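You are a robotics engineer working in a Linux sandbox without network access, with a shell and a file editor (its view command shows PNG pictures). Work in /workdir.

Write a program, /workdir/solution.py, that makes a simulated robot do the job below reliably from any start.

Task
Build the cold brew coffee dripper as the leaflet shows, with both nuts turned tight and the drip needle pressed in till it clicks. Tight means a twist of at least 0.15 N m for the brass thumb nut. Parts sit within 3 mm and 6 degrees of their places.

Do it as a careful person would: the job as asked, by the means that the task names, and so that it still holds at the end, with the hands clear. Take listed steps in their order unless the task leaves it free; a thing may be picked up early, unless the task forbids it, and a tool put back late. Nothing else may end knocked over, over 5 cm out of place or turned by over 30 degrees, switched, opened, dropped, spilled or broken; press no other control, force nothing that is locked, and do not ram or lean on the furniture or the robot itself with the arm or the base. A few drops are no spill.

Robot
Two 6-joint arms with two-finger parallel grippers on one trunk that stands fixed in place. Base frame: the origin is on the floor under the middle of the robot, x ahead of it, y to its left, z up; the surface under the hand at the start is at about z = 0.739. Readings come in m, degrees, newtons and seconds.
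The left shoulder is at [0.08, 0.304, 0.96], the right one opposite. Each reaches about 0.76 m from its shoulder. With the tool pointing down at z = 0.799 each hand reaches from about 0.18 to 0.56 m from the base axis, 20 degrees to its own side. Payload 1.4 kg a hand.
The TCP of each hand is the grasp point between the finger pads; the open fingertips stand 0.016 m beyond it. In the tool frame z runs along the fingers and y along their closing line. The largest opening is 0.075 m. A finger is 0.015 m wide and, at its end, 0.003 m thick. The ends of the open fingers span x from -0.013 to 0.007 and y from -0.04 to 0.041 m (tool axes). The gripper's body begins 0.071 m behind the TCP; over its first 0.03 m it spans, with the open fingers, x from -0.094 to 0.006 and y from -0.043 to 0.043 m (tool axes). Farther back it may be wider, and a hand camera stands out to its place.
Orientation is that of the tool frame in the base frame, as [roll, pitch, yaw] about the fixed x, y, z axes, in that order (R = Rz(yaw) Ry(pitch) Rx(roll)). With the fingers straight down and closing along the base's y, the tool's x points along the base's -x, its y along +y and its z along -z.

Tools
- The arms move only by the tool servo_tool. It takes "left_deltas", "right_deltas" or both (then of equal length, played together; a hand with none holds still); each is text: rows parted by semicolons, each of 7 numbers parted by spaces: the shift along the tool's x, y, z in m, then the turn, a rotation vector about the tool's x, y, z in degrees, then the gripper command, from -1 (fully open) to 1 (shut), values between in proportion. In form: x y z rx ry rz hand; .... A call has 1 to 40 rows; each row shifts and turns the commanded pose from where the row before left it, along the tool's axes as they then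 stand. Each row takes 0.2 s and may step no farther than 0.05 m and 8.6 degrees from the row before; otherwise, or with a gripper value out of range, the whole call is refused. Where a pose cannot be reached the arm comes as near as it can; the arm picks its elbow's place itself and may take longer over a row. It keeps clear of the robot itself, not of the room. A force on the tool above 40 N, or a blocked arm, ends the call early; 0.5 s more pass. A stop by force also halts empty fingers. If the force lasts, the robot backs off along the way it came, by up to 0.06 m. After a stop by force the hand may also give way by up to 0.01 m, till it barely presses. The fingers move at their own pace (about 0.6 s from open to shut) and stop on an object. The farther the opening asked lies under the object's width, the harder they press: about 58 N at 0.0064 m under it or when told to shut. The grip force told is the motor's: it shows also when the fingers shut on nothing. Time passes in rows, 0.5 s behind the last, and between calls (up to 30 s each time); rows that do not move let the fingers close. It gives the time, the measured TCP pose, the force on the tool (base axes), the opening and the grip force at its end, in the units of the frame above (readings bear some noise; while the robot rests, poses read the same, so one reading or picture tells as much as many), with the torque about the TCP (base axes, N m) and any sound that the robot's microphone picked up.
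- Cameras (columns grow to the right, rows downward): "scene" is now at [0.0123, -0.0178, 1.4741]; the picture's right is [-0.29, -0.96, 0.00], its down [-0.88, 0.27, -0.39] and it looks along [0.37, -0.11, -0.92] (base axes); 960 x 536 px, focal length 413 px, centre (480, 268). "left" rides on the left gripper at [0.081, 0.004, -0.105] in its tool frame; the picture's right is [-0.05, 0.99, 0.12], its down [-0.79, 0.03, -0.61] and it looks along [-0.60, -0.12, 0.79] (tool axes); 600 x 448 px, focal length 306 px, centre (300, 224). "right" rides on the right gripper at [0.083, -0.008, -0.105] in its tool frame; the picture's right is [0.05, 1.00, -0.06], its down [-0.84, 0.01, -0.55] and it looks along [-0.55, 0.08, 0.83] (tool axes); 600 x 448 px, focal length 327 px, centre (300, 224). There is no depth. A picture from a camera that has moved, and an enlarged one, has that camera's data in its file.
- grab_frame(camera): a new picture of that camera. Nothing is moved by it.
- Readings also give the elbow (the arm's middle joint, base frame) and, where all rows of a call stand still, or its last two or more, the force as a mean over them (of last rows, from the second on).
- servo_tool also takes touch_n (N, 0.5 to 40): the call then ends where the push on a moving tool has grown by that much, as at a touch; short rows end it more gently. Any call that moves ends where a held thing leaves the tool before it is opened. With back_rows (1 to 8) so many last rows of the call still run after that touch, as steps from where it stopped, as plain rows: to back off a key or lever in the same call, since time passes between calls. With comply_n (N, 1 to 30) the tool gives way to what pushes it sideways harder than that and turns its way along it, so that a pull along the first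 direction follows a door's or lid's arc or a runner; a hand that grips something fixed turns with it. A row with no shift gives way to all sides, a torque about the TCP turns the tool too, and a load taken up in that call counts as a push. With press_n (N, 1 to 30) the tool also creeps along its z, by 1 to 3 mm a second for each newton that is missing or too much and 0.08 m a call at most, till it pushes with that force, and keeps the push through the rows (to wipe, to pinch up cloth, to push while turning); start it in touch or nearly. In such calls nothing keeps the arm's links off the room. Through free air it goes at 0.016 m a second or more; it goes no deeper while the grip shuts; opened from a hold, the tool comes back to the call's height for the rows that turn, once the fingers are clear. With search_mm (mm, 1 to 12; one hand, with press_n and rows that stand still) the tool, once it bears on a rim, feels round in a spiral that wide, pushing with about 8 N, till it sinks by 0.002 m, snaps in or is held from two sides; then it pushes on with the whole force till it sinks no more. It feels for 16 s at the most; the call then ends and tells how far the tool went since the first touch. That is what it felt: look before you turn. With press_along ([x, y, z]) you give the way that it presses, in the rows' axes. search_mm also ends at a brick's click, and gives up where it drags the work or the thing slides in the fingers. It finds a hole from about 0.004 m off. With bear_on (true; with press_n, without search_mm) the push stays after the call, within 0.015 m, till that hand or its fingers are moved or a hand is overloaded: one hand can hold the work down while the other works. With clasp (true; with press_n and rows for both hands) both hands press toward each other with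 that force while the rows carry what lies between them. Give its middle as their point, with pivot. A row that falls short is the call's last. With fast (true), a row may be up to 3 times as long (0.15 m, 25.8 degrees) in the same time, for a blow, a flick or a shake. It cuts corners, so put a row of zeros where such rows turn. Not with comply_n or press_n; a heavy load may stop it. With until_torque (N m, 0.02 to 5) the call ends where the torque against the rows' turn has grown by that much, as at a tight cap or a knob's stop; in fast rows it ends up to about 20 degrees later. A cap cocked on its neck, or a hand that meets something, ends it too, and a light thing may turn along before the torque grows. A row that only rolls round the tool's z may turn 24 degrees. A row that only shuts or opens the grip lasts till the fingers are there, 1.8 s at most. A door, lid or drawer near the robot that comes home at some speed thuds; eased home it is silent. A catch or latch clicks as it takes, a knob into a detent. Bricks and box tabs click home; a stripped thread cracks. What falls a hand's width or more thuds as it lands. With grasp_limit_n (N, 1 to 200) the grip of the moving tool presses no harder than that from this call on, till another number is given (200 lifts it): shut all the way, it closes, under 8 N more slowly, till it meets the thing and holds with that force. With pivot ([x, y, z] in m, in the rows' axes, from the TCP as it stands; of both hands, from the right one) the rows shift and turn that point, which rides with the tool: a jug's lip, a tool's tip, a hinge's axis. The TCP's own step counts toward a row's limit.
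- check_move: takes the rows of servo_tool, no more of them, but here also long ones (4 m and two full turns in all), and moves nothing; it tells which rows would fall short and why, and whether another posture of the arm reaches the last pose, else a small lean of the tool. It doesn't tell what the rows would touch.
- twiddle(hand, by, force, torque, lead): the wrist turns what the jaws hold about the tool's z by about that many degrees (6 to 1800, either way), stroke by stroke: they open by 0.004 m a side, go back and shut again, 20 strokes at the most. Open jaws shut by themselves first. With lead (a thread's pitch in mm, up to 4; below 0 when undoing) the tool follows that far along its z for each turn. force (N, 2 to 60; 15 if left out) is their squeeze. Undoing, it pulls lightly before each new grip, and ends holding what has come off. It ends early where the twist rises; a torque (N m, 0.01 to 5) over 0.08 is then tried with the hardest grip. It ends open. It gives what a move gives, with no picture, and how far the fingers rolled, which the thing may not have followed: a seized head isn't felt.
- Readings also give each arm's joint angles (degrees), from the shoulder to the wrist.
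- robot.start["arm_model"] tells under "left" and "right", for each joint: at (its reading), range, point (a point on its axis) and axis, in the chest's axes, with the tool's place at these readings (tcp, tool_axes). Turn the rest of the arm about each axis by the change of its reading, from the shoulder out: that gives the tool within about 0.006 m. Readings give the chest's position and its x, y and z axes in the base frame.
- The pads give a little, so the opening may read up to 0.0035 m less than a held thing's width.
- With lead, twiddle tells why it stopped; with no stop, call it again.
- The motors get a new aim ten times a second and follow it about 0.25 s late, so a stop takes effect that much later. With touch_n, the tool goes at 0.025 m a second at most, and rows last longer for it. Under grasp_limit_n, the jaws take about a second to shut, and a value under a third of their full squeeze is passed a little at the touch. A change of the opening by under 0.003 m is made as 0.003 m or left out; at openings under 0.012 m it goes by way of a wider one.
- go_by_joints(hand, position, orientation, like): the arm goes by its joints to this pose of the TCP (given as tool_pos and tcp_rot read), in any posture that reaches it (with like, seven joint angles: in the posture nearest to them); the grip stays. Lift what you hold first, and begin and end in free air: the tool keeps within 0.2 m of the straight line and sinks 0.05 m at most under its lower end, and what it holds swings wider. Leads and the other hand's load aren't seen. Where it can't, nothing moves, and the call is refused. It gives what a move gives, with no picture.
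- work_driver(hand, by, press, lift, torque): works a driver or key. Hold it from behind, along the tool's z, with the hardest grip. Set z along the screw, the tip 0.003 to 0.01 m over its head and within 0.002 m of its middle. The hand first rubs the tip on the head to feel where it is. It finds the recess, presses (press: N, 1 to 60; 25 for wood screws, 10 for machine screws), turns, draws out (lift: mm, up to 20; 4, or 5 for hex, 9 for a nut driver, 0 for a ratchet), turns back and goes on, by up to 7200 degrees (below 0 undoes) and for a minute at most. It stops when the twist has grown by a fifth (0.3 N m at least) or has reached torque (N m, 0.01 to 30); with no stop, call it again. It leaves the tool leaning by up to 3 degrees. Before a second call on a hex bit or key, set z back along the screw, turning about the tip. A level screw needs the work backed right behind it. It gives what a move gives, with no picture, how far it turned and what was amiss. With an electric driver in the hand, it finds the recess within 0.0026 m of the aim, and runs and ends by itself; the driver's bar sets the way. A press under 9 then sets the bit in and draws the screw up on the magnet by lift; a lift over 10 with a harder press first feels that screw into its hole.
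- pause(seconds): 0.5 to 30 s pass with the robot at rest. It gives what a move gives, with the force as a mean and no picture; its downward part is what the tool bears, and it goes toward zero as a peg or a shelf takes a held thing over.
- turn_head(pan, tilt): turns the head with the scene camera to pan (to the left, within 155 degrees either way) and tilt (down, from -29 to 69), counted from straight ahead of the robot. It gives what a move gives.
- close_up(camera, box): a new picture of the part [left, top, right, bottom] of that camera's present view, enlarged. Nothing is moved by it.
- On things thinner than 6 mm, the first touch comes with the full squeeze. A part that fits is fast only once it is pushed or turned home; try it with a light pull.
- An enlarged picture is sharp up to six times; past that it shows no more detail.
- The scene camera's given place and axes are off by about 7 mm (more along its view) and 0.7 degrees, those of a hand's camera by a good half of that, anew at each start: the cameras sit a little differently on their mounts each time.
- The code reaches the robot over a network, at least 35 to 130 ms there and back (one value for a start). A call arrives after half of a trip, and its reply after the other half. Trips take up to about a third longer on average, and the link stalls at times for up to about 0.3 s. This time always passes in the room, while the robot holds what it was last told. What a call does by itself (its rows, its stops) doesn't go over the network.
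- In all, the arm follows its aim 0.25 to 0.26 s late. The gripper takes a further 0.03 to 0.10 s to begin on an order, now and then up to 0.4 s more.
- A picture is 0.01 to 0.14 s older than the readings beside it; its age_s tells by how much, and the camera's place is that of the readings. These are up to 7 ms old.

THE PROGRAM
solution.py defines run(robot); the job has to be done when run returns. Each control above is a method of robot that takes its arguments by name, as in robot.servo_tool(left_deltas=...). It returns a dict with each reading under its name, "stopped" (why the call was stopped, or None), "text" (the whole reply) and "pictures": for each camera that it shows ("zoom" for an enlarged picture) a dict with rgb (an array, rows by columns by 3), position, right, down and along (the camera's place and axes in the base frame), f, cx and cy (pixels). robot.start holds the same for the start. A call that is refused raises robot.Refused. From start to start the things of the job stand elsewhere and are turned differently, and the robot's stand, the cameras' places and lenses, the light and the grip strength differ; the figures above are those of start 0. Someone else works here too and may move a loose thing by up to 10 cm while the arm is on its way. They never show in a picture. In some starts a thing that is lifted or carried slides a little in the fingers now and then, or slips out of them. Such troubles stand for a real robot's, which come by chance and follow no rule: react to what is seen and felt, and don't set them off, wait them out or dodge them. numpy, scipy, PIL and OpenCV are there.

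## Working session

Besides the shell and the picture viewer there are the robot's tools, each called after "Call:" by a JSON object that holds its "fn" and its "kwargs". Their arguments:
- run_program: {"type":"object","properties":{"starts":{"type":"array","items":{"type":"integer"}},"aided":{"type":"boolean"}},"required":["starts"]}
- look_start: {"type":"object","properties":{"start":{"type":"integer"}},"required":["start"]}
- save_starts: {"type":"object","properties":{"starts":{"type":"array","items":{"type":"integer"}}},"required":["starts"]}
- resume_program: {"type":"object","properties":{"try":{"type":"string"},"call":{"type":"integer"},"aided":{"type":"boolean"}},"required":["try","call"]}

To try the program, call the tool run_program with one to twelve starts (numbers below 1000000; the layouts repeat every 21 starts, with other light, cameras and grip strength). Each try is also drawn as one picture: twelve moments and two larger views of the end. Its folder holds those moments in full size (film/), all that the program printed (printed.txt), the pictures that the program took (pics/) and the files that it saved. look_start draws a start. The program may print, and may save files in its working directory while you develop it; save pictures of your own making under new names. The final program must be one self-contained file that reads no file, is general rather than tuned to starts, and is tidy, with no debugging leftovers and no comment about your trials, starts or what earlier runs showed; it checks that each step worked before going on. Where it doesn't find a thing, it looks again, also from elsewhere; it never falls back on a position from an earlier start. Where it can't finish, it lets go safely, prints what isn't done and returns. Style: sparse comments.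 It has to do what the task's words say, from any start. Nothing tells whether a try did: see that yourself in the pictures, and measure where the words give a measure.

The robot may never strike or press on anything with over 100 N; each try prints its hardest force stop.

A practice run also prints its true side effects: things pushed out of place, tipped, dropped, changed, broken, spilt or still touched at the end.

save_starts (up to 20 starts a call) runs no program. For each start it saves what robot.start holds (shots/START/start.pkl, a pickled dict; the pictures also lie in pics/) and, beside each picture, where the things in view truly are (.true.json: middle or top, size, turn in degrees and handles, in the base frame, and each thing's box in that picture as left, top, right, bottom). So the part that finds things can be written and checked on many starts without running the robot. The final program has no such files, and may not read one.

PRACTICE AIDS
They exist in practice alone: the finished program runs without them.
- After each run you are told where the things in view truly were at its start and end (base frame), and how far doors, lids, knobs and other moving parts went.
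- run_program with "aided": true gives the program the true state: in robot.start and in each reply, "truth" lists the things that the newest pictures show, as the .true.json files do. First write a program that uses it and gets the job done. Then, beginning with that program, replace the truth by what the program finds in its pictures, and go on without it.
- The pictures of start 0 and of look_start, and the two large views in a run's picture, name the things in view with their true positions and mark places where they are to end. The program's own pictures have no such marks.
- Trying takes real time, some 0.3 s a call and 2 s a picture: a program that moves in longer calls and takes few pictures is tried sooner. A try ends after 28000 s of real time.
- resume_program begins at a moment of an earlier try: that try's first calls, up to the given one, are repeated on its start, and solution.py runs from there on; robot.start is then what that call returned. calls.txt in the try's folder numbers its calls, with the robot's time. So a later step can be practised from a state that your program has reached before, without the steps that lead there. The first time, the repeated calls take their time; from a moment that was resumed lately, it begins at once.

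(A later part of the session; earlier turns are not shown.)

```bash
cd /workdir && cat src/d_fit.py src/e_world.py
```

```text
from c_body import *


# ---------------------------------------------------------------- fitting shapes to pictures

OPPONENT = np.array([[0.3, 0.5, 0.2], [0.9, -0.9, 0.0], [0.35, 0.35, -0.7]], np.float32)


def sample(image, uv):
    uv = uv.astype(np.float32)
    return cv2.remap(image, uv[..., 0], uv[..., 1], cv2.INTER_LINEAR, borderMode=cv2.BORDER_REPLICATE)


def edge_strength(slope, light):
    contrast = (slope / (0.8 + 0.012 * light)) ** 2
    return contrast / (1 + contrast)


class Picture:
    def __init__(self, data, camera=None):
        self.camera = camera
        self.rgb = np.asarray(data['rgb'], np.uint8)
        self.f = float(data['f'])
        self.centre = np.array([data['cx'], data['cy']]) - 0.5
        self.size = np.array(self.rgb.shape[1::-1])
        U, _, V = np.linalg.svd(np.c_[data['right'], data['down'], data['along']])
        self.told = frame(data['position'], U @ V)

    def project(self, P):
        return self.centre + self.f * P[..., :2] / np.maximum(P[..., 2:], 1e-4)

    def ray(self, uv):
        xy = (np.asarray(uv, float) - self.centre) / self.f
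        return np.concatenate([xy, np.ones(xy.shape[:-1] + (1,))], -1)

    def shows(self, P, border=3):
        uv = self.project(P)
        return (P[..., 2] > 0.01) & np.all((uv > border) & (uv < self.size - 1 - border), -1)

    @cached_property
    def tones(self):
        return cv2.GaussianBlur(cv2.transform(self.rgb.astype(np.float32), OPPONENT), (0, 0), 0.6)

    @cached_property
    def hues(self):
        """Logarithms of brightness, redness and blueness at half size."""
        small = cv2.pyrDown(self.rgb).astype(np.float32)
        return cv2.transform(np.log(small + 8), np.array([[1 / 3, 1 / 3, 1 / 3], [1, -1, 0], [0, -1, 1]]))

    @cached_property
    def pyramid(self):
        """Edge strength in eight directions, max-pooled to five resolutions."""
        gx = cv2.Sobel(self.tones, -1, 1, 0, scale=0.125)
        gy = cv2.Sobel(self.tones, -1, 0, 1, scale=0.125)
        add = np.ones((1, 3))
        a = cv2.GaussianBlur(cv2.transform(gx * gx - gy * gy, add), (0, 0), 1.0)
        b = cv2.GaussianBlur(cv2.transform(2 * gx * gy, add), (0, 0), 1.0)
        power, angle = cv2.cartToPolar(a, b)
        crest = power / (cv2.dilate(power, np.ones((3, 3))) + 1e-6)
        strength = edge_strength(0.7 * np.sqrt(power), cv2.blur(self.tones[..., 0], (7, 7))) * crest
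        layers, levels = [], []
        for k in range(8):
            off = np.abs(np.abs(angle - np.float32(k * np.pi / 4)) - np.float32(np.pi))
            layers.append((255 * strength * np.clip((off - 2.1) / 0.5, 0, 1)).astype(np.uint8))
        for _ in range(5):
            levels.append(np.array([cv2.GaussianBlur(m, (3, 3), 0.7) for m in layers]))
            layers = [cv2.dilate(m, np.ones((3, 3)))[::2, ::2] for m in layers]
        return levels

    def strength(self, uv, normal, level):
        """Edge strength, from 0 to 1, across the normals at these pixels."""
        maps = self.pyramid[level]
        way = np.round(np.arctan2(normal[..., 1], normal[..., 0]) * 8 / np.pi).astype(int) % 8
        cell = (uv / 2 ** level + 0.5).astype(np.int32)
        u, v = np.clip(cell[..., 0], 0, maps.shape[2] - 1), np.clip(cell[..., 1], 0, maps.shape[1] - 1)
        return maps[way, v, u] * np.float32(1 / 255)

    def crossings(self, uv, normal, reach):
        """Offsets and strengths of the edges that cross each normal."""
        steps = np.arange(-reach - 2, reach + 3)
        line = uv[:, None] + steps[:, None] * normal[:, None]
        along = normal[:, None, ::-1] * (1, -1)
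        tones = sum(sample(self.tones, line + k * along) for k in (-3, -1.5, 0, 1.5, 3)) / 5
        slope = np.linalg.norm(tones[:, 2:] - tones[:, :-2], axis=2) / 2
        left, mid, right = slope[:, :-2], slope[:, 1:-1], slope[:, 2:]
        peak = (mid > left) & (mid >= right)
        fine = np.where(peak, 0.5 * (right - left) / (np.abs(2 * mid - left - right) + 1e-6), 0)
        return steps[2:-2] + fine, edge_strength(mid, tones[:, 2:-2, 0]) * peak


def stitch(whole, tiles):
    """One picture out of enlarged parts of the whole view, with that view's exposure."""
    f = tiles[0]['f']
    corners = [-f / t['f'] * np.array([t['cx'], t['cy']]) for t in tiles]
    origin = np.min(corners, 0)
    ends = [c - origin + f / t['f'] * np.array(t['rgb'].shape[1::-1]) for t, c in zip(tiles, corners)]
    rgb = np.zeros((*np.max(ends, 0).astype(int)[::-1], 3), np.uint8)
    for t, corner in zip(tiles, corners):
        part, shrink = np.asarray(t['rgb'], np.uint8), whole['f'] / t['f']
        u, v = np.maximum(corner * whole['f'] / f + (whole['cx'], whole['cy']), 0).round().astype(int)
        same = whole['rgb'][v:v + round(part.shape[0] * shrink), u:u + round(part.shape[1] * shrink)]
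        part = cv2.transform(part, np.diag(same.mean((0, 1)) / part.mean((0, 1))))
        cv2.warpAffine(part, np.c_[f / t['f'] * np.eye(2), corner - origin], rgb.shape[1::-1],
                       rgb, cv2.INTER_CUBIC, cv2.BORDER_TRANSPARENT)
    return dict(tiles[0], rgb=rgb, cx=-origin[0], cy=-origin[1])


def unhidden(P, blockers):
    """Which points the camera sees past the blockers, each a shape and the transform from the camera into it."""
    seen = np.ones(len(P), bool)
    for shape, back in blockers:
        if seen.any():
            seen[seen] = ~shape.hides(apply(back, P[seen]), back[:3, 3])
    return seen


class Trace:
    """The visible edge points of one shape in one picture."""

    def __init__(self, picture, view, index, shape, A, blockers):
        self.picture, self.view, self.index = picture, view, index
        edges = shape.edges(np.linalg.inv(A)[:3, 3])
        edges = edges[picture.shows(apply(A, edges[:, :3]))]
        self.edges = edges[unhidden(apply(A, edges[:, :3]), blockers)]
        self.points = np.c_[self.edges[:, :3], np.ones(len(self.edges))]
        self.support = np.zeros(len(self.edges))

    def place(self, A, slopes):
        P = self.points @ A[:3].T
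        self.depth = np.maximum(P[:, 2], 0.01)
        self.uv = self.picture.project(P)
        along = unit(self.picture.project(P + 1e-4 * self.edges[:, 3:] @ A[:3, :3].T) - self.uv)
        self.normal = along[:, ::-1] * (1, -1)
        dP = np.einsum('kij,nj->nik', slopes[:, :3], self.points)
        z = self.depth[:, None, None]
        self.motion = self.picture.f * (dP[:, :2] - P[:, :2, None] * dP[:, 2:] / z) / z
        self.across = np.einsum('ni,nik->nk', self.normal, self.motion)


class Fit:
    """Finds the parameters, each of unit variance about zero, that lay shapes' edges on those of pictures.

    views holds each picture with its blockers; model(x) gives for each the shapes' transforms into its camera.
    """

    def __init__(self, views, shapes, model, count):
        self.views, self.shapes, self.model, self.x = views, shapes, model, np.zeros(count)
        self.information = np.eye(count)
        self.slopes = (np.array([model(0.01 * e) for e in np.eye(count)]) - model(self.x)) * 100
        self.retrace()

    def retrace(self):
        self.traces = []
        for v, ((picture, blockers), places) in enumerate(zip(self.views, self.model(self.x))):
            blockers = list(zip(self.shapes, np.linalg.inv(places))) + blockers
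            traces = [Trace(picture, v, k, shape, places[k], blockers) for k, shape in enumerate(self.shapes)]
            self.traces += [t for t in traces if len(t.edges) > 3]
        self.place()

    def place(self):
        places = self.model(self.x)
        for t in self.traces:
            t.place(places[t.view, t.index], self.slopes[:, t.view, t.index])

    def search(self, rng, swarm=700):
        """Coarse-to-fine random search within the prior."""
        if not self.traces:
            return self
        thin = max(1, sum(len(t.uv) for t in self.traces) // 500)
        picks = [slice(None, None, min(thin, 1 + len(t.uv) // 60)) for t in self.traces]
        across = np.vstack([t.across[k] for t, k in zip(self.traces, picks)])
        gain, axes = np.linalg.eigh(across.T @ across / len(across))
        if gain.sum() < 1.5:
            return self
        top = int(np.clip(np.ceil(np.log2(np.sqrt(gain.sum()) / 3 + 1e-3)), 0, 4))
        X = 1.3 * rng.standard_normal((2 * swarm, len(self.x)))
        X[0] = self.x
        X = self.x + (X - self.x) @ (axes * (gain > 0.05)) @ axes.T
        for level in np.repeat(np.arange(top, -1, -1), 2):
            score = -0.004 * len(across) * np.sum(X ** 2, 1)
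            moves = (X - self.x).astype(np.float32)
            for t, k in zip(self.traces, picks):
                uv = np.tensordot(moves, t.motion[k].astype(np.float32), (1, 2)) + t.uv[k].astype(np.float32)
                score += t.picture.strength(uv, t.normal[k], level).sum(1)
            best = X[np.argsort(-score)[:swarm // 14]]
            spread = 0.7 * (gain > 0.05) / np.sqrt(1 + np.maximum(gain, 0) / 4.0 ** level)
            X = np.repeat(best, 13, 0)
            X = np.vstack([best, X + (rng.standard_normal(X.shape) * spread) @ axes.T])
        self.x = best[0]
        self.retrace()
        return self

    def refine(self, widths=(2.5, 1.8, 1.2, 0.9, 0.8)):
        """Gauss-Newton steps toward softly assigned edges, with a shrinking tolerance in pixels."""
        for width in widths:
            found = [t.picture.crossings(t.uv, t.normal, int(3 * width + 2)) for t in self.traces]
            step = np.zeros(len(self.x))
            for _ in range(4):
                H, g = np.eye(len(self.x)), -self.x
                for t, (offset, strength) in zip(self.traces, found):
                    miss = offset - (t.across @ step)[:, None]
                    near = strength * np.exp(-0.5 * (miss / width) ** 2)
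                    total = near.sum(1) + 1e-9
                    aim = (near * offset).sum(1) / total
                    weight = total / (total + 0.25) / (1.0 + (0.4 * MM * t.picture.f / t.depth) ** 2)
                    H = H + t.across.T @ (weight[:, None] * t.across)
                    g = g + t.across.T @ (weight * aim)
                    t.support = (strength * np.exp(-0.5 * (miss / 1.2) ** 2)).max(1)
                step = np.linalg.solve(H, g)
            self.x, self.information = self.x + step, H
            self.place()
        return self

    def support(self, index=None, view=None):
        """How much of the visible outline lies on edges, and how many points that is of."""
        parts = [t.support for t in self.traces if index in (None, t.index) and view in (None, t.view)]
        if not parts:
            return 0.0, 0
        points = np.concatenate(parts)
        return float(points.mean()), len(points)
from d_fit import *


# ---------------------------------------------------------------- what is believed about the robot and the things

def spread(aside, up, tilt, turn):
    """Standard deviations of a pose, from mm and degrees."""
    return np.array([aside * MM, aside * MM, up * MM, tilt * DEG, tilt * DEG, turn * DEG])


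class Belief:
    """One Gaussian over everything that is known only roughly."""

    def __init__(self):
        self.x, self.P = np.zeros(0), np.zeros((0, 0))

    def add(self, sigma, mean=0.0):
        k = len(self.x) + np.arange(len(sigma))
        self.x, self.P = np.r_[self.x, np.zeros(len(k)) + mean], np.pad(self.P, (0, len(k)))
        self.loosen(k, sigma)
        return k

    def loosen(self, k, sigma):
        self.P[k, k] += np.square(sigma)

    def fade(self, k, sigma, keep=0.0):
        self.x[k] *= keep
        self.P[k] *= keep
        self.P[:, k] *= keep
        self.loosen(k, np.sqrt(1 - keep ** 2) * sigma)

    def factor(self, k):
        """L such that x + L z, with z of unit variance, has the right spread in the entries k."""
        k = k[np.diag(self.P)[k] > 1e-14]
        sigma = np.sqrt(np.diag(self.P)[k])
        gain, axes = np.linalg.eigh(self.P[np.ix_(k, k)] / np.outer(sigma, sigma))
        live = gain > 1e-8
        return self.P[:, k] / sigma @ axes[:, live] / np.sqrt(gain[live])

    def update(self, L, z, covariance):
        self.x = self.x + L @ z
        P = self.P - L @ (np.eye(len(z)) - covariance) @ L.T
        self.P = (P + P.T) / 2


class Limb:
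    """An arm's readings and how its true pose differs from them."""

    PLAY = np.array([0.1, 0.1, 0.1, 0.14, 0.12, 0.15]) * DEG
    BACKLASH = np.array([0.11, 0.05, 0.05, 0.05, 0.07, 0.06]) * DEG

    def __init__(self, belief, name, start):
        self.belief, self.name = belief, name
        self.footing = belief.add(np.array([17, 3, 3, 0.2, 0.4, 0]) * spread(1, 1, 1, 1), (0, 0, 0, 0, -1.2 * DEG, 0))
        self.offsets = belief.add(np.array([1.2, 1.5, 1.5, 3.5, 3, 3]) * DEG)
        self.sag = belief.add(np.array([0, 1, 1.5, 2.5, 2.5, 0]) * DEG, np.array([0, 1.5, -1, 10, 14, 0]) * DEG)
        self.play = belief.add(self.PLAY)
        self.entries = np.r_[self.footing, self.offsets, self.sag, self.play]
        self.q, self.slack = None, np.zeros(6)
        self.take_readings(start)
        self.mount = inv(self.read) @ Picture(start['pictures'][name]).told

    def take_readings(self, reply):
        roll, pitch, yaw = np.radians(reply[self.name + '_tcp_rot'])
        self.read = frame(reply[self.name + '_tool_pos'], rz(yaw) @ ry(pitch) @ rx(roll))
        self.gap = float(reply[self.name + '_finger_gap'])
        self.force, self.torque = (np.array(reply[self.name + key], float) for key in ('_contact_force', '_ft_torque'))
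        q = inverse(self.name, self.read)
        if self.q is not None:
            moved = np.abs(q - self.q).sum()
            self.belief.fade(self.play, self.PLAY, np.exp(-moved / 2 - min(0.2, 30 * moved)))
            self.slack = np.clip(self.slack - (q - self.q), -self.BACKLASH, self.BACKLASH)
        self.q, self.levers = q, self.levers_at(q)

    def levers_at(self, q):
        T, points, axes = chain(self.name, q)
        arm = apply(T, (-0.044, 0, -0.11)) - points
        return axes[:, 1] * arm[:, 0] - axes[:, 0] * arm[:, 1]

    def error(self, levers, x):
        return x[self.offsets] + x[self.play] + x[self.sag] * levers + self.slack

    def angles(self, x=None):
        return self.q + self.error(self.levers, self.belief.x if x is None else x)

    def stand(self, x=None):
        shift, turn = (self.belief.x if x is None else x)[self.footing].reshape(2, 3)
        return frame(shoulder(self.name) + shift, rot(turn)) @ frame(-shoulder(self.name))

    def pose(self, x=None):
        return self.stand(x) @ forward(self.name, self.angles(x))

    def tool(self, q):
        return self.stand() @ forward(self.name, q)

    def posture(self, T):
        return inverse(self.name, inv(self.stand()) @ T)

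    def angles_to_read(self, q):
        return q - self.error(self.levers_at(q - self.belief.x[self.offsets]), self.belief.x)

    def leeway(self, q):
        return np.minimum(leeway(q - self.belief.x[self.offsets]), leeway(q) + 2 * DEG)

    def way(self, a, b):
        return norm((a - b) * (0.4, 0.35, 0.3, 0.15, 0.15, 0.1))

    def subdivide(self, path, step, turn):
        """Postures along a joint path, at most this far apart at the tool."""
        postures = [path[:1]]
        for a, b in zip(path, path[1:]):
            T = forward(self.name, np.linspace(a, b, 9))
            strides = np.max([gap_between(A, B) for A, B in zip(T, T[1:])], 0) / (step, turn)
            postures.append(np.linspace(a, b, 2 + int(8 * strides.max()))[1:])
        return np.vstack(postures)

    def balls(self, q=None, gap=None, load=np.zeros((0, 4))):
        T, points, axes = chain(self.name, self.angles() if q is None else q)
        gap = self.gap if gap is None else gap
        carried = np.vstack([hand_balls(round(gap / MM)), self.camera_balls, load])
        balls = np.concatenate([moved_balls(T, carried), link_balls(points, axes)], -2)
        return with_radii(apply(self.stand(), balls[..., :3]), balls[..., 3])

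    @cached_property
    def camera_balls(self):
        return camera_balls(self.mount)

    def blockers(self, own_camera):
        T = self.pose()
        shapes = [(FINGERS[side], T @ frame((0, side * self.gap / 2, 0))) for side in FINGERS] + [(CARRIAGE, T)]
        if not own_camera:
            shapes.append((Shape(Balls(self.balls()[len(hand_balls(0)) - 5:] + (0, 0, 0, 0.004))), np.eye(4)))
        return shapes


class Thing:
    """Lies on the table, rests on another thing or is held by an arm, unless it is lost."""

    def __init__(self, world, kind):
        self.world, self.kind, self.shape = world, kind, SHAPES[kind]
        self.own = world.belief.add(np.zeros(6))
        self.parent = self.local = self.last = None
        self.pivot, self.astray = np.eye(4), False

    def lose(self):
        self.last = self.last if self.lost else self.pose()
        self.parent, self.local, self.astray = None, None, True

    @property
    def lost(self):
        return self.local is None or (isinstance(self.parent, Thing) and self.parent.lost)

    def put(self, parent, local, sigma, pivot=np.eye(4)):
        """On another thing, local is given at nominal size. The spread applies about the pivot."""
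        self.parent, self.local, self.pivot = parent, local, pivot
        self.world.belief.fade(self.own, sigma)

    def lay(self, T, sigma):
        """Has it lie by itself at this pose; the spread applies in level axes."""
        self.put(None, raised(T, -self.world.table), sigma, frame(self.shape.middle * (T[2, 2] < 0.5), T[:3, :3].T))

    def loosen(self, sigma):
        self.world.belief.loosen(self.own, sigma)

    def pose(self, x=None):
        x = self.world.belief.x if x is None else x
        local = self.local
        if isinstance(self.parent, Thing):
            local = frame(local[:3, 3] * x[SCALE], local[:3, :3])
        under = self.parent.pose(x) if self.parent else frame((0, 0, x[TABLE]))
        return under @ local @ self.pivot @ twist(x[self.own]) @ inv(self.pivot)

    def place(self, x=None):
        """Like pose, with the size in it."""
        return self.pose(x) @ scaled(self.world.size_of(self.kind, x))

    @property
    def entries(self):
        return np.r_[self.own, self.parent.entries if self.parent else TABLE]

    @property
    def position(self):
        return self.pose()[:3, 3]

    @property
    def middle(self):
        return apply(self.place(), self.shape.middle)

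    @property
    def corners(self):
        return apply(self.place(), self.shape.corners)

    @property
    def held(self):
        return isinstance(self.parent, Limb)


SCALE, TABLE = 0, 1
KINDS = ['base', 'cup', 'beaker', 'funnel', 'long', 'long', 'shelf', 'shelf', 'amber', 'filter', 'dish', 'short',
         'short', 'nut', 'nut', 'flask', 'needle', 'lid', 'rack', 'rest', 'leaflet']
FITTINGS = ('rack', 'rest', 'leaflet')
TRUNK = Shape(Solid([(x, y, z) for x in (-200, 155) for y in (-400, 400) for z in (0, 905)]))
JITTER = spread(0.15, 0.3, 0.01, 0.05)


class World:
    def __init__(self, start, limb=Limb):
        self.belief = Belief()
        self.belief.add([0.05], 1.0)
        self.belief.add([0.008], 0.741)
        self.mounts = {'scene': self.belief.add(spread(4.5, 10, 0.45, 0.45))}
        self.mounts.update({name: self.belief.add(spread(2.5, 5.6, 0.25, 0.25)) for name in SIDE})
        self.arms = {name: limb(self.belief, name, start) for name in SIDE}
        self.things = [Thing(self, kind) for kind in KINDS]
        self.rng = np.random.default_rng(0)
        self.table_edges, self.own_sizes = None, {'leaflet': 1.0, 'rest': 1.0}

    def inside_table(self, P):
        return -np.max(P[..., :2] @ self.table_edges[:, :2].T + self.table_edges[:, 2], -1)

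    @property
    def scale(self):
        return self.belief.x[SCALE]

    @property
    def table(self):
        return self.belief.x[TABLE]

    def size_of(self, kind, x=None):
        return self.own_sizes.get(kind, (self.belief.x if x is None else x)[SCALE])

    def all(self, *kinds):
        return [t for t in self.things if t.kind in kinds]

    def one(self, kind):
        return self.all(kind)[0]

    def known(self, but=()):
        return [t for t in self.things if not t.lost and t not in but]

    def loose(self):
        return [t for t in self.known() if t.parent is None]

    def camera(self, picture, x=None):
        x = self.belief.x if x is None else x
        T = picture.told @ twist(x[self.mounts[picture.camera]])
        arm = self.arms.get(picture.camera)
        return arm.pose(x) @ inv(arm.read) @ T if arm else T

    def blockers(self, picture, but=()):
        shapes = [(t.shape, t.place()) for t in self.known(but)]
        for arm in self.arms.values():
            shapes += arm.blockers(arm.name == picture.camera)
        C = self.camera(picture)
        return [(shape, np.linalg.inv(A) @ C) for shape, A in shapes]

    def fit(self, pictures, things):
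        """Fits the things to the pictures; the belief stays as it is till the fit is accepted."""
        cameras = [p.camera for p in pictures]
        entries = [[SCALE]] + [t.entries for t in things] + [self.mounts[c] for c in cameras]
        entries += [self.arms[c].entries for c in cameras if c in self.arms]
        L = self.belief.factor(np.unique(np.concatenate(entries)))
        mean, count = self.belief.x.copy(), L.shape[1]

        def model(z):
            x = mean + L @ z[:count]
            places = np.array([t.place(x) for t in things]) @ scaled(1 + 0.003 * z[count])
            jitters = z[count + 1:].reshape(-1, 6) * JITTER
            return np.array([inv(self.camera(p, x) @ twist(j)) @ places for p, j in zip(pictures, jitters)])

        views = [(p, self.blockers(p, things)) for p in pictures]
        fit = Fit(views, [t.shape for t in things], model, count + 1 + 6 * len(pictures))
        fit.factor = L
        return fit.search(self.rng).refine()

    def outcome(self, fit):
        return self.belief.x + fit.factor @ fit.x[:fit.factor.shape[1]]

    def accept(self, fit):
        count = fit.factor.shape[1]
        self.belief.update(fit.factor, fit.x[:count], np.linalg.inv(fit.information)[:count, :count])

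    def fit_fingers(self, picture):
        """Finds how a hand's camera sits from the fingers in its picture."""
        arm, mount = self.arms[picture.camera], self.mounts[picture.camera]
        L, mean = self.belief.factor(mount), self.belief.x.copy()

        def model(z):
            seat = inv(arm.read) @ picture.told @ twist((mean + L @ z[:6])[mount])
            return np.array([[inv(seat @ twist(z[6:] * spread(0.3, 0.3, 0.1, 0.1)))]])

        fits = [Fit([(picture, [])], [finger_outline(arm.name, arm.gap)], model, 12).search(self.rng).refine((3, 2, 1.5, 1))
                for _ in range(2)]
        fit = max(fits, key=Fit.support)
        fit.factor = L
        if fit.support()[0] > 0.6:
            self.accept(fit)
            arm.mount = inv(arm.read) @ picture.told @ twist(self.belief.x[mount])
            return True
        return False
```

```bash
cd /workdir && cat src/f_find.py
```

```text
from e_world import *


# ---------------------------------------------------------------- finding things

WORK_AREA = np.array([(0.16, -0.85), (0.86, 0.85)])
SYMMETRY = {'base': np.pi, 'shelf': np.pi, 'rack': np.pi, 'rest': np.pi, 'long': np.pi / 2, 'short': np.pi / 2,
            'leaflet': 2 * np.pi}
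# Brightness, redness and blueness, as logarithms, and how far they stray.
WALNUT = ((4.13, 0.36, -0.42), (0.33, 0.07, 0.14))
BRASS = ((4.5, 0.33, -0.88), (0.33, 0.1, 0.25))
PINE = ((4.75, 0.2, -0.31), (0.4, 0.07, 0.11))
HUES = {
    'base': ((4.23, 0.0, 0.01), (0.25, 0.06, 0.08)), 'dish': ((3.75, 0.03, -0.02), (0.45, 0.09, 0.1)),
    'cup': ((4.3, 0.28, -0.39), (0.6, 0.08, 0.14)), 'beaker': ((4.97, 0.03, -0.2), (0.22, 0.055, 0.08)),
    'funnel': ((4.95, 0.04, -0.06), (0.5, 0.06, 0.08)), 'filter': ((4.88, 0.04, -0.05), (0.28, 0.06, 0.08)),
    'amber': ((4.53, 0.44, -0.64), (0.26, 0.12, 0.33)), 'flask': ((4.75, -0.1, 0.01), (0.24, 0.1, 0.12)),
    'shelf': ((4.36, 0.31, -0.32), (0.22, 0.07, 0.11)), 'lid': ((4.38, 0.32, -0.29), (0.26, 0.07, 0.11)),
    'leaflet': ((5.2, 0.05, -0.08), (0.35, 0.06, 0.08)),
    'long': WALNUT, 'short': WALNUT, 'nut': BRASS, 'needle': BRASS, 'rack': PINE, 'rest': PINE,
}
TABLE_HUE, TABLE_STRAY = (5.07, 0.155, -0.27), (0.25, 0.03, 0.05)
# The share of the table's departure from its usual colour that is due to light and camera.
CAST = (0.7, 0.55, 0.35)
# Where parts are stored, and how many mm their foot is over the table there.
STORED = {'long': ('rack', 6), 'short': ('rack', 18.8), 'needle': ('rack', 4.7), 'shelf': ('rest', 16)}
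SEARCH_ORDER = ('base', 'leaflet', 'shelf', 'long', 'short', 'rack', 'rest', 'needle', 'lid', 'dish', 'cup', 'funnel',
                'amber', 'flask', 'filter', 'nut', 'beaker')
GLASS = ('beaker', 'amber', 'flask')
CLARITY = {'beaker': 0.75, 'amber': 0.72, 'flask': 0.75, 'funnel': 0.8, 'dish': 0.88}
LEAST_MARK = {'beaker': 0.85, 'flask': 0.88, 'amber': 0.9, 'rest': 0.7, 'rack': 0.85}


def grid_over(area, step):
    x, y = np.meshgrid(*[np.arange(a, b + step / 2, step) for a, b in np.transpose(area)])
    return np.c_[x.ravel(), y.ravel(), np.zeros(x.size)]


def around(p, reach):
    return np.array([p[:2] - reach, p[:2] + reach])


def evenly(rows, count):
    return rows[np.linspace(0, len(rows) - 1, min(count, len(rows))).astype(int)]


def turns(stance, period, step):
    return [frame(R=rz(a)) @ stance for a in np.linspace(0, period, int(np.ceil(period / step)), endpoint=False)]


def best_run(rows):
    """The sum, row, start and end of the stretch that adds up to most."""
    sums = rows.cumsum(1)
    gains = sums - np.minimum.accumulate(sums, 1)
    row, end = np.unravel_index(gains.argmax(), gains.shape)
    return gains[row, end], row, sums[row, :end + 1].argmin(), end


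def toppled(kind, size):
    """The ways in which a part can lie on its side."""
    shape, stances = SHAPES[kind], []
    hull = ConvexHull(shape.corners[:, ::2].round(5))
    for (nx, nz, offset), ends in zip(hull.equations, hull.points[hull.simplices, 1]):
        if nx > 0.9 and np.ptp(ends) > 10 * MM and abs(shape.skin[:, 2].mean() - ends.mean()) < np.ptp(ends) / 2 + 4 * MM:
            R = ry(np.arctan2(nx, -nz))
            stances.append(frame(-size * (R @ shape.middle * (1, 1, 0) + UP * offset), R))
    return stances if shape.height > shape.radius else []


class Finder:
    """Searches one picture for things on the table."""

    def __init__(self, world, picture):
        self.world, self.picture, self.maps, self.lenient = world, picture, {}, False
        if world.table_edges is None:
            self.find_table()
        ground = self.table_hues()
        self.bare = self.density(picture.hues - ground, (0, 0, 0), TABLE_STRAY)
        glare = np.clip((ground[..., :1] - 5.25) / 0.15, 0, 1) * np.float32((0, 1, 1))
        self.hues = picture.hues - np.float32(CAST) * (1 - glare) * (ground - np.float32(TABLE_HUE))

    def find_table(self):
        """Its sides and far edge are the straight lines across which the picture darkens most."""
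        back, found = inv(self.world.camera(self.picture)), []
        for yaw in np.arange(-14, 14.1, 0.5) * DEG:
            total, edges = 0.0, []
            for turn, stretch in ((np.pi / 2, (-0.7, -0.3)), (-np.pi / 2, (0.3, 0.7)), (0, (-0.5, 0.5))):
                out, far = heading(yaw + turn), np.arange(0.35 if turn else 0.65, 1.1, 0.004)
                P = far[:, None, None] * out + np.linspace(*stretch, 40)[:, None] * np.cross(UP, out) + UP * self.world.table
                light = self.lookup(self.picture.hues, apply(back, P))[..., 0]
                drop = np.clip(light[:-3] - light[3:], -0.6, 0.6).mean(1)
                total += drop.max()
                edges.append((*out[:2], -far[np.argmax(drop) + 1]))
            found.append((total, edges))
        self.world.table_edges = np.array(max(found)[1])

    def table_hues(self):
        """The table's own colour, which changes smoothly over the picture."""
        world, picture = self.world, self.picture
        hues = cv2.resize(picture.hues, (96, 48), interpolation=cv2.INTER_AREA)
        u, v = np.meshgrid(np.arange(96) + 0.5, np.arange(48) + 0.5)
        rays, C = picture.ray(np.c_[u.ravel() / 96, v.ravel() / 48] * picture.size), world.camera(picture)
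        P = rays * ((world.table - C[2, 3]) / np.minimum(rays @ C[2, :3], -1e-3))[:, None]
        spots = apply(C, P)
        free = (world.inside_table(spots) > 0.015) & (spots[:, 0] > 0.2) & unhidden(P, world.blockers(picture))
        free = free.reshape(48, 96) | (free.sum() < 30)
        middle = smooth = np.median(hues[free], 0)
        for wide in (2.0, 1.0, 0.6):
            weight = free * np.exp(-0.5 * np.sum(((hues - smooth) / TABLE_STRAY / wide) ** 2, 2))
            blurred = cv2.GaussianBlur(np.dstack([(hues - middle) * weight[..., None], weight]), (0, 0), 6)
            smooth = middle + blurred[..., :3] / (blurred[..., 3:] + 1e-4)
        return cv2.resize(smooth.astype(np.float32), picture.hues.shape[1::-1])

    def lookup(self, image, P):
        cell = (self.picture.project(P) / 2 + 0.5).astype(np.int32)
        return image[np.clip(cell[..., 1], 0, image.shape[0] - 1), np.clip(cell[..., 0], 0, image.shape[1] - 1)]

    @staticmethod
    def density(hues, hue, stray):
        off = cv2.transform(hues, np.c_[np.eye(3), -np.array(hue)] / np.array(stray)[:, None])
        return np.exp(cv2.transform(off * off, np.full((1, 3), -0.5)))

    def likeness(self, kind):
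        if kind not in self.maps:
            own = self.density(self.hues, *HUES[kind])
            self.maps[kind] = own / (own + 3 * self.bare + 0.03)
        return self.maps[kind]

    def uncovered(self, thing):
        """Where in the picture no other known thing and no arm lies."""
        world, picture = self.world, self.picture
        back, free = inv(world.camera(picture)), np.ones(picture.hues.shape[:2], np.uint8)
        for other in world.known([thing]):
            for piece in other.shape.pieces if other.kind != STORED.get(thing.kind, '-')[0] else ():
                corners = apply(back @ other.place(), piece.corners)
                if corners[:, 2].min() > 0.02:
                    hull = cv2.convexHull((picture.project(corners) / 2).round().astype(np.int32))
                    cv2.polylines(cv2.fillConvexPoly(free, hull, 0), [hull], True, 0, 2)
        for ball in moved_balls(back, np.vstack([arm.balls() for arm in world.arms.values()])):
            if ball[2] > 2.5 * ball[3]:
                cv2.circle(free, (picture.project(ball[:3]) / 2).astype(int).tolist(), int(0.6 * picture.f * ball[3] / ball[2]), 0, -1)
        return free.astype(bool)

    def candidates(self, thing, stances, area, step):
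        """Poses at which colours and edges roughly agree with the thing, the best first."""
        world, picture, shape = self.world, self.picture, thing.shape
        C = world.camera(picture)
        back, size = inv(C), scaled(world.size_of(thing.kind))
        likeness = (self.likeness(thing.kind) - 0.25 * (HUES[thing.kind] is not PINE)) * self.free
        spots = grid_over(area, step) + UP * world.table
        spots = spots[world.inside_table(spots) > 0.005]
        probes = evenly(shape.middle + 0.85 * (shape.skin - shape.middle), 24)
        seen = apply(back, spots).astype(np.float32)
        rows = []
        for s, stance in enumerate(stances):
            offsets = (apply(stance @ size, probes) @ back[:3, :3].T).astype(np.float32)
            k = np.flatnonzero(picture.shows(seen + back[:3, :3] @ stance[:3, 3]))
            k = k[self.lookup(likeness, seen[k, None] + offsets[2::4]).mean(1) > 0]
            tint = self.lookup(likeness, seen[k, None] + offsets).mean(1)
            rows.append(np.c_[k, np.full(len(k), s), tint][tint > 0.02])
        rows = np.vstack(rows)
        rows = rows[np.argsort(-rows[:, 2])[:12000]]
        k, s = rows[:, :2].astype(int).T
        cells = np.unique(np.c_[s, np.round(spots[k, :2] / 0.12)], axis=0, return_inverse=True)[1].ravel()
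        scores = 0.3 * rows[:, 2]
        for cell in np.unique(cells):
            members = np.flatnonzero(cells == cell)
            stance, at = stances[s[members[0]]] @ size, seen[k[members]]
            eye = apply(np.linalg.inv(shifted(stance, spots[k[members]].mean(0))), C[:3, 3])
            edges = evenly(shape.edges(eye), 170)
            edges = edges[~shape.hides(edges[:, :3], eye)]
            offsets = apply(stance, edges[:, :3]) @ back[:3, :3].T
            P = at.mean(0) + offsets
            along = picture.project(P + 1e-4 * edges[:, 3:] @ (back @ stance)[:3, :3].T) - picture.project(P)
            level = int(np.clip(np.round(np.log2(0.6 * step * picture.f / at[0, 2])), 0, 4))
            P = at[:, None] + offsets.astype(np.float32)
            strength = picture.strength(picture.project(P), along[:, ::-1] * (1, -1), level) - 0.2
            scores[members] += np.sum(strength * picture.shows(P) * self.lookup(self.free, P), 1) / max(len(edges), 1)
        middles = spots[k] + np.array([apply(T @ size, shape.middle) for T in stances])[s]
        while len(scores) and scores.max() > 0:
            best = np.argmax(scores)
            yield shifted(stances[s[best]], spots[k[best]])
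            scores[np.linalg.norm(middles - middles[best], axis=1) < max(2.5 * step, min(0.6 * shape.radius, 0.018))] = -1

    def upright(self, kind, stored=False):
        stance = frame(UP * STORED[kind][1] * MM * (1 if kind == 'shelf' else self.world.scale)) if stored else frame()
        return turns(stance, SYMMETRY[kind], 7 * MM / (SHAPES[kind].radius + 0.015)) if kind in SYMMETRY else [stance]

    def lying(self, thing):
        stances = toppled(thing.kind, self.world.scale) if thing.astray else []
        return [turns(T, 2 * np.pi, 7 * MM / (thing.shape.reach + 0.015)) for T in stances]

    def mark(self, thing):
        """Fits the thing. Its mark counts edges and colour where nothing else explains them."""
        fit = self.world.fit([self.picture], [thing])
        A = fit.model(fit.x)[0, 0]
        support = np.concatenate([[]] + [t.support[self.lookup(self.free, apply(A, t.edges[:, :3]))] for t in fit.traces])
        P = apply(A, thing.shape.middle + 0.9 * (evenly(thing.shape.skin, 150) - thing.shape.middle))
        shown = self.picture.shows(P) & self.lookup(self.free, P)
        tint = 0.6 if HUES[thing.kind] is PINE else self.lookup(self.likeness(thing.kind), P[shown]).sum() / (shown.sum() + 1)
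        fit.marks = support.sum() / (len(support) + 1e-9), shown.mean(), tint  # DEV
        fit.shown = shown.mean()
        return support.sum() / (len(support) + 6) + 0.5 * min(tint, 0.7) - 0.6 * max(0, 0.45 - fit.shown), fit

    def rate(self, thing, T, sigma, handicap):
        thing.lay(T, sigma)
        mark, fit = self.mark(thing)
        return mark - handicap, fit, T, sigma

    def find(self, thing, *families, area=WORK_AREA, step=4 * MM):
        """Lays the thing where and in the stance in which the picture shows it best and gives its mark, or has it lost."""
        thing.local, self.free = None, self.uncovered(thing)
        rated, least = [(0.0, None, None, None)], LEAST_MARK.get(thing.kind, 1.0) - 0.12 * self.lenient
        for stances in families:
            sigma = spread(0.6 * step / MM, 0.8 if thing.kind == 'shelf' else 0.2, 2 * (thing.kind == 'needle'), 4 * (len(stances) > 1))
            for k, T in zip(range(10 if self.lenient else 4), self.candidates(thing, stances, area, step)):
                rated.append(self.rate(thing, T, sigma, 0.03 * (T[2, 2] < 0.5)))
                if thing.kind == 'shelf' or T[2, 2] < 0.5:
                    rated.append(self.rate(thing, T, sigma + spread(2, 3, 6, 0), 0.04 + 0.06 * (T[2, 2] < 0.5)))
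                if k and max(r[0] for r in rated) > least + 0.1:
                    break
            if max(r[0] for r in rated) > least + 0.1 * thing.astray:
                break
        mark, fit, T, sigma = max(rated, key=lambda r: r[0])
        note('find', thing.kind, *['%.2f (%.2f %.2f %.2f) %s%s' % (m, *f.marks, (P[:2, 3] * 1000).round(), ' lying' * bool(P[2, 2] < .5)) for m, f, P, _ in sorted(rated[1:], key=lambda r: -r[0])[:4]])  # DEV
        thing.marks = (mark, *fit.marks) if fit else (0, 0, 0, 0)  # DEV
        if mark < least:
            thing.local = None
            return 0
        thing.lay(T, sigma)
        if thing.kind in FITTINGS:
            T = self.world.camera(self.picture) @ fit.model(fit.x)[0, 0]
            thing.lay(frame((*T[:2, 3], self.world.table), rz(yaw_of(T))), spread(2, 0, 0, 1))
        else:
            self.world.accept(fit)
        return mark

    def find_leaflet(self, leaflet):
        """Its foot is the straight line where paper begins, and it reaches as far aside as the paper over that line."""
        world, back, found = self.world, inv(self.world.camera(self.picture)), []
        aside, far = np.arange(-0.7, 0.7, 0.005)[:, None], np.arange(0.45, 1, 0.003)[:, None, None]
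        for yaw in np.arange(-30, 30.1, 0.5) * DEG:
            P = far * heading(yaw) + aside * heading(yaw + np.pi / 2) + UP * world.table
            paper = self.lookup(self.likeness('leaflet'), apply(back, P))
            onset = (paper[3:-1] + paper[4:] - paper[:-4] - paper[1:-3]) / 2 * (world.inside_table(P[2:-2]) > 0.04)
            gain, row, _, _ = best_run(onset - 0.2)
            found.append((gain, yaw, P[row + 2]))
        gain, yaw, foot = max(found)
        sheet = foot + np.linspace(0.01, 0.16, 30)[:, None, None] * (rz(yaw) @ ry(30 * DEG) @ UP)
        paper = np.percentile(self.lookup(self.likeness('leaflet'), apply(back, sheet)), [70], axis=0)
        _, _, a, b = best_run(paper - 0.45)
        if gain > 20:
            world.own_sizes['leaflet'] = np.clip(norm(foot[b] - foot[a]) / 0.44, 0.85, 1.15)
            leaflet.lay(frame((foot[a] + foot[b]) / 2, rz(yaw)), np.zeros(6))

    def find_base(self, base):
        """The base also tells the size of all parts. If it was moved, it keeps its ends."""
        first = np.eye(4) if base.last is None else frame(R=rz(yaw_of(base.last) - np.pi / 2))
        if self.find(base, [first @ T for T in self.upright('base')], step=8 * MM):
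            self.world.accept(self.world.fit([self.picture], [base]))

    def stored(self, *kinds):
        """Where loose things of these kinds stand off the table."""
        spots = [t.position for t in self.world.loose() if t.kind in kinds and t.pose()[2, 2] > 0.5]
        return np.array([p * (1, 1, 0) for p in spots if p[2] > self.world.table + 3 * MM])

    def find_rack(self, rack):
        spots = self.stored('long', 'short')
        if len(spots) > 1:
            way = np.linalg.svd(spots - spots.mean(0))[2][0]
            stances = [frame(R=rz(np.arctan2(way[1], way[0]) + a * DEG)) for a in (-1, 1)]
            self.find(rack, stances, area=around(spots.mean(0), 0.05))
        elif rack.last is not None:
            self.find(rack, self.upright('rack'), area=around(rack.last[:3, 3], 0.12), step=6 * MM)

    def find_rest(self, rest):
        def mark_at(size):
            self.world.own_sizes['rest'] = size
            return self.find(rest, self.upright('rest'), area=around(spots.mean(0), 0.09))

        spots = self.stored('shelf')
        if len(spots):
            mark_at(max((0.95, 1.0, 1.05), key=mark_at))

    def find_needle(self, needle):
        rack = self.world.one('rack')
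        if rack.lost or not self.find(needle, self.upright('needle', True), area=around(rack.position, 0.12), step=2 * MM):
            self.find(needle, *self.lying(needle), step=3 * MM)

    def find_shelf(self, shelf):
        if self.lenient:
            askew = [frame(UP * 0.011, rx(a * DEG)) for a in (-18, 0, 18)]
            self.find(shelf, [T for stance in askew for T in turns(stance, np.pi, 5 * DEG)], step=6 * MM)
        else:
            self.find_part(shelf)

    def find_part(self, thing):
        families = [self.upright(thing.kind, stored) for stored in dict.fromkeys([thing.kind in STORED, False])]
        self.find(thing, *families, *self.lying(thing))

    def find_lost(self, lenient=False, kinds=SEARCH_ORDER):
        self.lenient = lenient
        for thing in sorted(self.world.all(*kinds), key=lambda t: SEARCH_ORDER.index(t.kind)):
            if thing.local is None:
                getattr(self, 'find_' + thing.kind, self.find_part)(thing)

    def review(self):
        """Looks for what is lost and for what no longer shows where it was."""
        gone = []
        for thing in [t for t in self.world.loose() if t.kind != 'leaflet']:
            self.free = self.uncovered(thing)
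            mark, fit = self.mark(thing)
            note('review', thing.kind, mark, fit.shown)  # DEV
            gone += [thing] * bool(fit.shown > 0.5 and mark < LEAST_MARK.get(thing.kind, 1.0) - 0.2)
        for thing in gone:
            thing.lose()
        self.find_lost()
        for thing in gone:
            if thing.lost:
                thing.lay(thing.last, spread(2, 0, 0, 1))
```

```bash
cd /workdir && cat src/g_plan.py
```

```text
from f_find import *


# ---------------------------------------------------------------- planning

# Width of each part where it is held, and the heights over its foot that suit the fingertips, in mm.
GRIPS = {'cup': (60, (15, 23)), 'beaker': (52, (55, 72)), 'funnel': (56, (10, 15)), 'long': (22, (100, 120)),
         'shelf': (13.5, (2.5,)), 'amber': (54, (36, 52)), 'filter': (12, (39, 43)), 'dish': (56, (7, 11)),
         'short': (22, (42, 58)), 'nut': (24.4, (4, 6)), 'flask': (60, (42, 62)), 'needle': (12.6, (82,)),
         'lid': (60, (7, 10))}
SHELF_WALL = 29.25
# The leaflet's steps, in mm: the part, its place along the base, the height of its foot over the base's foot, how far
# over that it first passes another part, where the snug fit begins, and the earlier steps whose parts take it.
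Step = namedtuple('Step', 'kind x z entry snug on')
STEPS = [Step(*row) for row in (
    ('cup', 0, 12, 14, 14, ()), ('beaker', 0, 16, 28, 28, (0,)), ('funnel', 0, 93, 8, 8, (1,)),
    ('long', -SPAN, 13, 13, 13, ()), ('long', SPAN, 13, 13, 13, ()), ('shelf', 0, 145, 23, 23, (3, 4)),
    ('amber', 0, 127, 28, 28, (5,)), ('filter', 0, 131, 59, 30, (6,)), ('dish', 0, 184, 6, 6, (6,)),
    ('short', -SPAN, 155, 13, 13, (3,)), ('short', SPAN, 155, 13, 13, (4,)), ('shelf', 0, 225, 20, 20, (9, 10)),
    ('nut', -SPAN, 241, 4, 4, (9,)), ('nut', SPAN, 241, 4, 4, (10,)), ('flask', 0, 213, 22, 22, (11,)),
    ('needle', 0, 215, 75, 14, (14,)), ('lid', 0, 284, 31, 31, (14,)))]
NUT_TRAVEL, PITCH = 6, 1
TIGHT, HARDEST_PUSH = 0.28, 30


def styles(kind, size):
    """Ways to hold a part, as tool poses in its frame, and what each costs."""
    found = []
    for lean in np.array([0, 8, 16, 24, 31, 37, 43, 48, 53, 58, 64, 70, 80, 90, 105, -75, -90]) * DEG:
        tips = frame(R=tool_axes(0, lean)) @ frame((np.interp(lean, (0, 40 * DEG), (2.5 * MM, -2 * MM)), 0, -0.016))
        tips[0, 3] += np.sign(lean) * np.interp(abs(lean) / DEG, (48, 64), (0, 3 * MM))
        for k, height in enumerate(GRIPS[kind][1]):
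            cost = ((lean - 10 * DEG) / (45 * DEG)) ** 2 + 0.3 * k
            if kind == 'shelf':
                found += [(frame(R=rz(a * DEG)) @ shifted(tips, np.array([0, side * SHELF_WALL, height]) * MM * size),
                           cost + abs(a) / 40) for side in (-1, 1) for a in (-14, 0, 14) if 0 <= lean < 60 * DEG]
            else:
                found.append((raised(tips, height * MM * size), cost))
    return [np.array(column) for column in zip(*found)]


class Room:
    """What an arm can run into, as things stand now or at the poses given for them."""

    def __init__(self, world, arm, but=(), poses=None, alone=False):
        self.world, self.arm = world, arm
        poses = {t: t.pose() for t in world.known() if not t.held} | (poses or {})
        self.items = [(t.shape, T, world.size_of(t.kind)) for t, T in poses.items() if t not in but and T is not None]
        self.items.append((TRUNK, np.eye(4), 1.0))
        for other in () if alone else set(world.arms.values()) - {arm}:
            balls = other.balls()[FINGER_BALLS - 12:] + (0, 0, 0, 0.02)
            self.items.append((Shape(Balls(np.vstack([balls, (*other.pose()[:3, 3], 0.06)]))), np.eye(4), 1.0))

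    def only(self, thing, T):
        room = copy(self)
        room.items = [(thing.shape, T, self.world.size_of(thing.kind))]
        return room

    def gaps(self, balls, far=0.04):
        """Distance from each ball to the nearest thing."""
        flat = balls.reshape(-1, 4)
        P, r = flat[:, :3], flat[:, 3]
        nearest = np.full(len(P), far)
        low, high = P.min(0, initial=9) - 0.05 - far, P.max(0, initial=-9) + 0.05 + far
        for shape, T, size in self.items:
            middle, half = apply(T, shape.middle * size), np.abs(T[:3, :3]) @ (shape.high - shape.middle) * size
            if np.all(middle + half > low) and np.all(middle - half < high):
                k = np.flatnonzero(P[:, 2] - r - nearest < middle[2] + half[2])
                k = k[np.max(np.abs(P[k] - middle) - half, 1) < r[k] + nearest[k]]
                if len(k):
                    nearest[k] = np.minimum(nearest[k], shape.distance(apply(inv(T), P[k]) / size) * size - r[k])
        return nearest.reshape(balls.shape[:-1])

    def clearance(self, q, gap, load=np.zeros((0, 4))):
        """The least room round the arm in each posture; the fingers may come nearer the table than the rest."""
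        balls = self.arm.balls(q, gap, load)
        over_table = balls[..., 2] - balls[..., 3] - self.world.table
        over_table[..., :FINGER_BALLS] *= 6
        room = np.minimum(self.gaps(balls), over_table)
        room[..., FINGER_BALLS:] -= 3 * MM
        room[..., -LINK_BALLS:] -= 5 * MM
        return room.min(-1)

    def passable(self, path, gap, load, margin, ends):
        """Whether the joint path keeps the margin, which shrinks toward ends that lie closer to things."""
        q = self.arm.subdivide(path, 0.012, 4 * DEG)
        at = self.arm.tool(q)[:, :3, 3]
        for end, clearance in ends:
            way = np.linalg.norm(at - self.arm.tool(end)[:3, 3], axis=1) + 0.05 * np.abs(q - end).max(1)
            margin = np.minimum(margin, clearance - 1.5 * MM + 0.15 * way)
        return bool(np.all(self.clearance(q, gap, load) > margin))

    def route(self, start, goal, gap, load):
        """Postures that lead from start to goal, or None."""
        arm, rng = self.arm, self.world.rng
        ends = [(q, float(self.clearance(q, gap, load))) for q in (start, goal)]
        for margin, count in ((0.025, 60), (0.015, 150), (0.007, 300)):
            def free(*path):
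                return self.passable(path, gap, load, margin, ends)

            if free(start, goal):
                return [start, goal]
            share = np.clip(rng.uniform(-0.4, 1.4, (6 * count, 1)), 0, 1)
            T = arm.tool(start + share * (goal - start))
            out = unit((T[:, :3, 3] - shoulder(arm.name)) * (1, 1, 0))
            bold = rng.uniform(0.1, 1, (len(T), 1))
            shift = UP * rng.uniform(0, 0.25, (len(T), 1)) - out * rng.uniform(0, 0.15, (len(T), 1)) + rng.normal(0, 0.04, (len(T), 3))
            via = arm.posture(shifted(T, bold * shift))
            via[:, 3] = np.minimum(via[:, 3], JOINT_HIGH[3] - 9 * DEG)
            via = via[arm.leeway(via) > 2 * DEG]
            via = via[self.clearance(via, gap, load) > margin][:count]
            via = sorted(via, key=lambda q: arm.way(start, q) + arm.way(q, goal))
            firsts, lasts = [], []
            for q in via:
                first, last = free(start, q), free(q, goal)
                if first and last:
                    return [start, q, goal]
                firsts, lasts = firsts + [q] * first, lasts + [q] * last
                for a, b in [(q, b) for b in lasts[-4:] if first] + [(a, q) for a in firsts[-4:] if last]:
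                    if free(a, b):
                        return [start, a, b, goal]
        return None


# The tool's pose at the part, the part's pose, the open hand's pose clear of it, the opening and the lift that frees it.
Grasp = namedtuple('Grasp', 'arm tool part clear opening rise')


class Grasps:
    """For each way to hold a thing, the best side from which an arm takes or leaves it at one pose."""

    def __init__(self, room, thing, T, rise, taking, holds=None):
        arm, size, kind = room.arm, room.world.size_of(thing.kind), thing.kind
        holds, cost = styles(kind, size) if holds is None else (holds, np.zeros(len(holds)))
        width = GRIPS[kind][0] * MM * size
        opening = min(OPEN, width + (0.016 if taking else 0.008))
        if kind in SYMMETRY:
            sides = np.arange(0, 6.2, SYMMETRY[kind])
        elif 25 * DEG < tilt_of(T) < 155 * DEG:
            sides = np.arctan2(T[2, 1], T[2, 0]) + np.arange(0, 6.2, 15 * DEG)
        else:
            sides = bearing(arm.name, T[:3, 3]) - yaw_of(T) + np.arange(0, 6.2, 15 * DEG)
        parts = T @ frame(R=rz(sides))
        tools = parts @ holds[:, None]
        total = cost[:, None] + 12 * tools[..., 2, 1] ** 2
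        total[np.abs(tools[..., 2, 1]) > 0.55] = np.inf
        itself = room.only(thing, T)

        def toll(poses, gap, live, loaded=False):
            """What it costs to be there, for the worst of the poses."""
            tolls = np.where(live, 0.0, np.inf)
            for pose in poses:
                q = arm.posture(pose)
                leeway = arm.leeway(q)
                tolls[leeway < 2 * DEG] = np.inf
                k = np.isfinite(tolls)
                clear = room.clearance(q[k], gap)
                if not loaded:
                    clear = np.minimum(clear, 6 * itself.gaps(arm.balls(q[k], gap), 0.006).min(-1, initial=1))
                tight = np.where(clear > 1 * MM, 4 * np.exp(-np.abs(clear) / 0.005), np.inf) + 3 * np.exp(-leeway[k] / (5 * DEG))
                tolls[k] = np.maximum(tolls[k], tight + (q[k, 4] / 1.1) ** 2 + (q[k, 5] / 2.5) ** 2)
            return tolls

        total += toll([tools], opening, np.isfinite(total))
        if kind == 'needle' and not taking:
            q = arm.posture(tools)
            lead = HARDEST_PUSH * arm.wind_up(q, T[:3, 3])
            total += np.abs(lead).max(-1) / (10 * DEG) + np.maximum(0, 1 - arm.leeway(q + lead) / (2 * DEG))
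        total += 0.5 * toll([raised(tools, rise), raised(tools, rise / 2)], width, np.isfinite(total), True)
        tips = tools[..., :3, 3] + 0.016 * tools[..., :3, 2]
        over = (apply(T, thing.shape.corners * size)[:, 2].max() - tips[..., 2:]) + max(0.022, 0.6 * rise * (kind == 'filter'))
        back = -tools[..., :3, 2]
        beside = (thing.shape.radius * size + 0.03) / (np.linalg.norm(back[..., :2], axis=-1, keepdims=True) + 1e-6)
        ways = np.array([back * np.minimum(over / np.maximum(back[..., 2:], 0.1), beside), UP * over])
        tolls = np.array([toll([shifted(tools, way * t) for t in (1, 0.6, 0.3)], opening, np.isfinite(total)) for way in ways])
        total += 0.5 * tolls.min(0)
        self.cost = total.min(1)
        self.best = [Grasp(arm, tools[k, s], parts[s], shifted(tools[k, s], ways[np.argmin(tolls[:, k, s]), k, s]), opening, rise)
                     for k, s in enumerate(total.argmin(1))]
```

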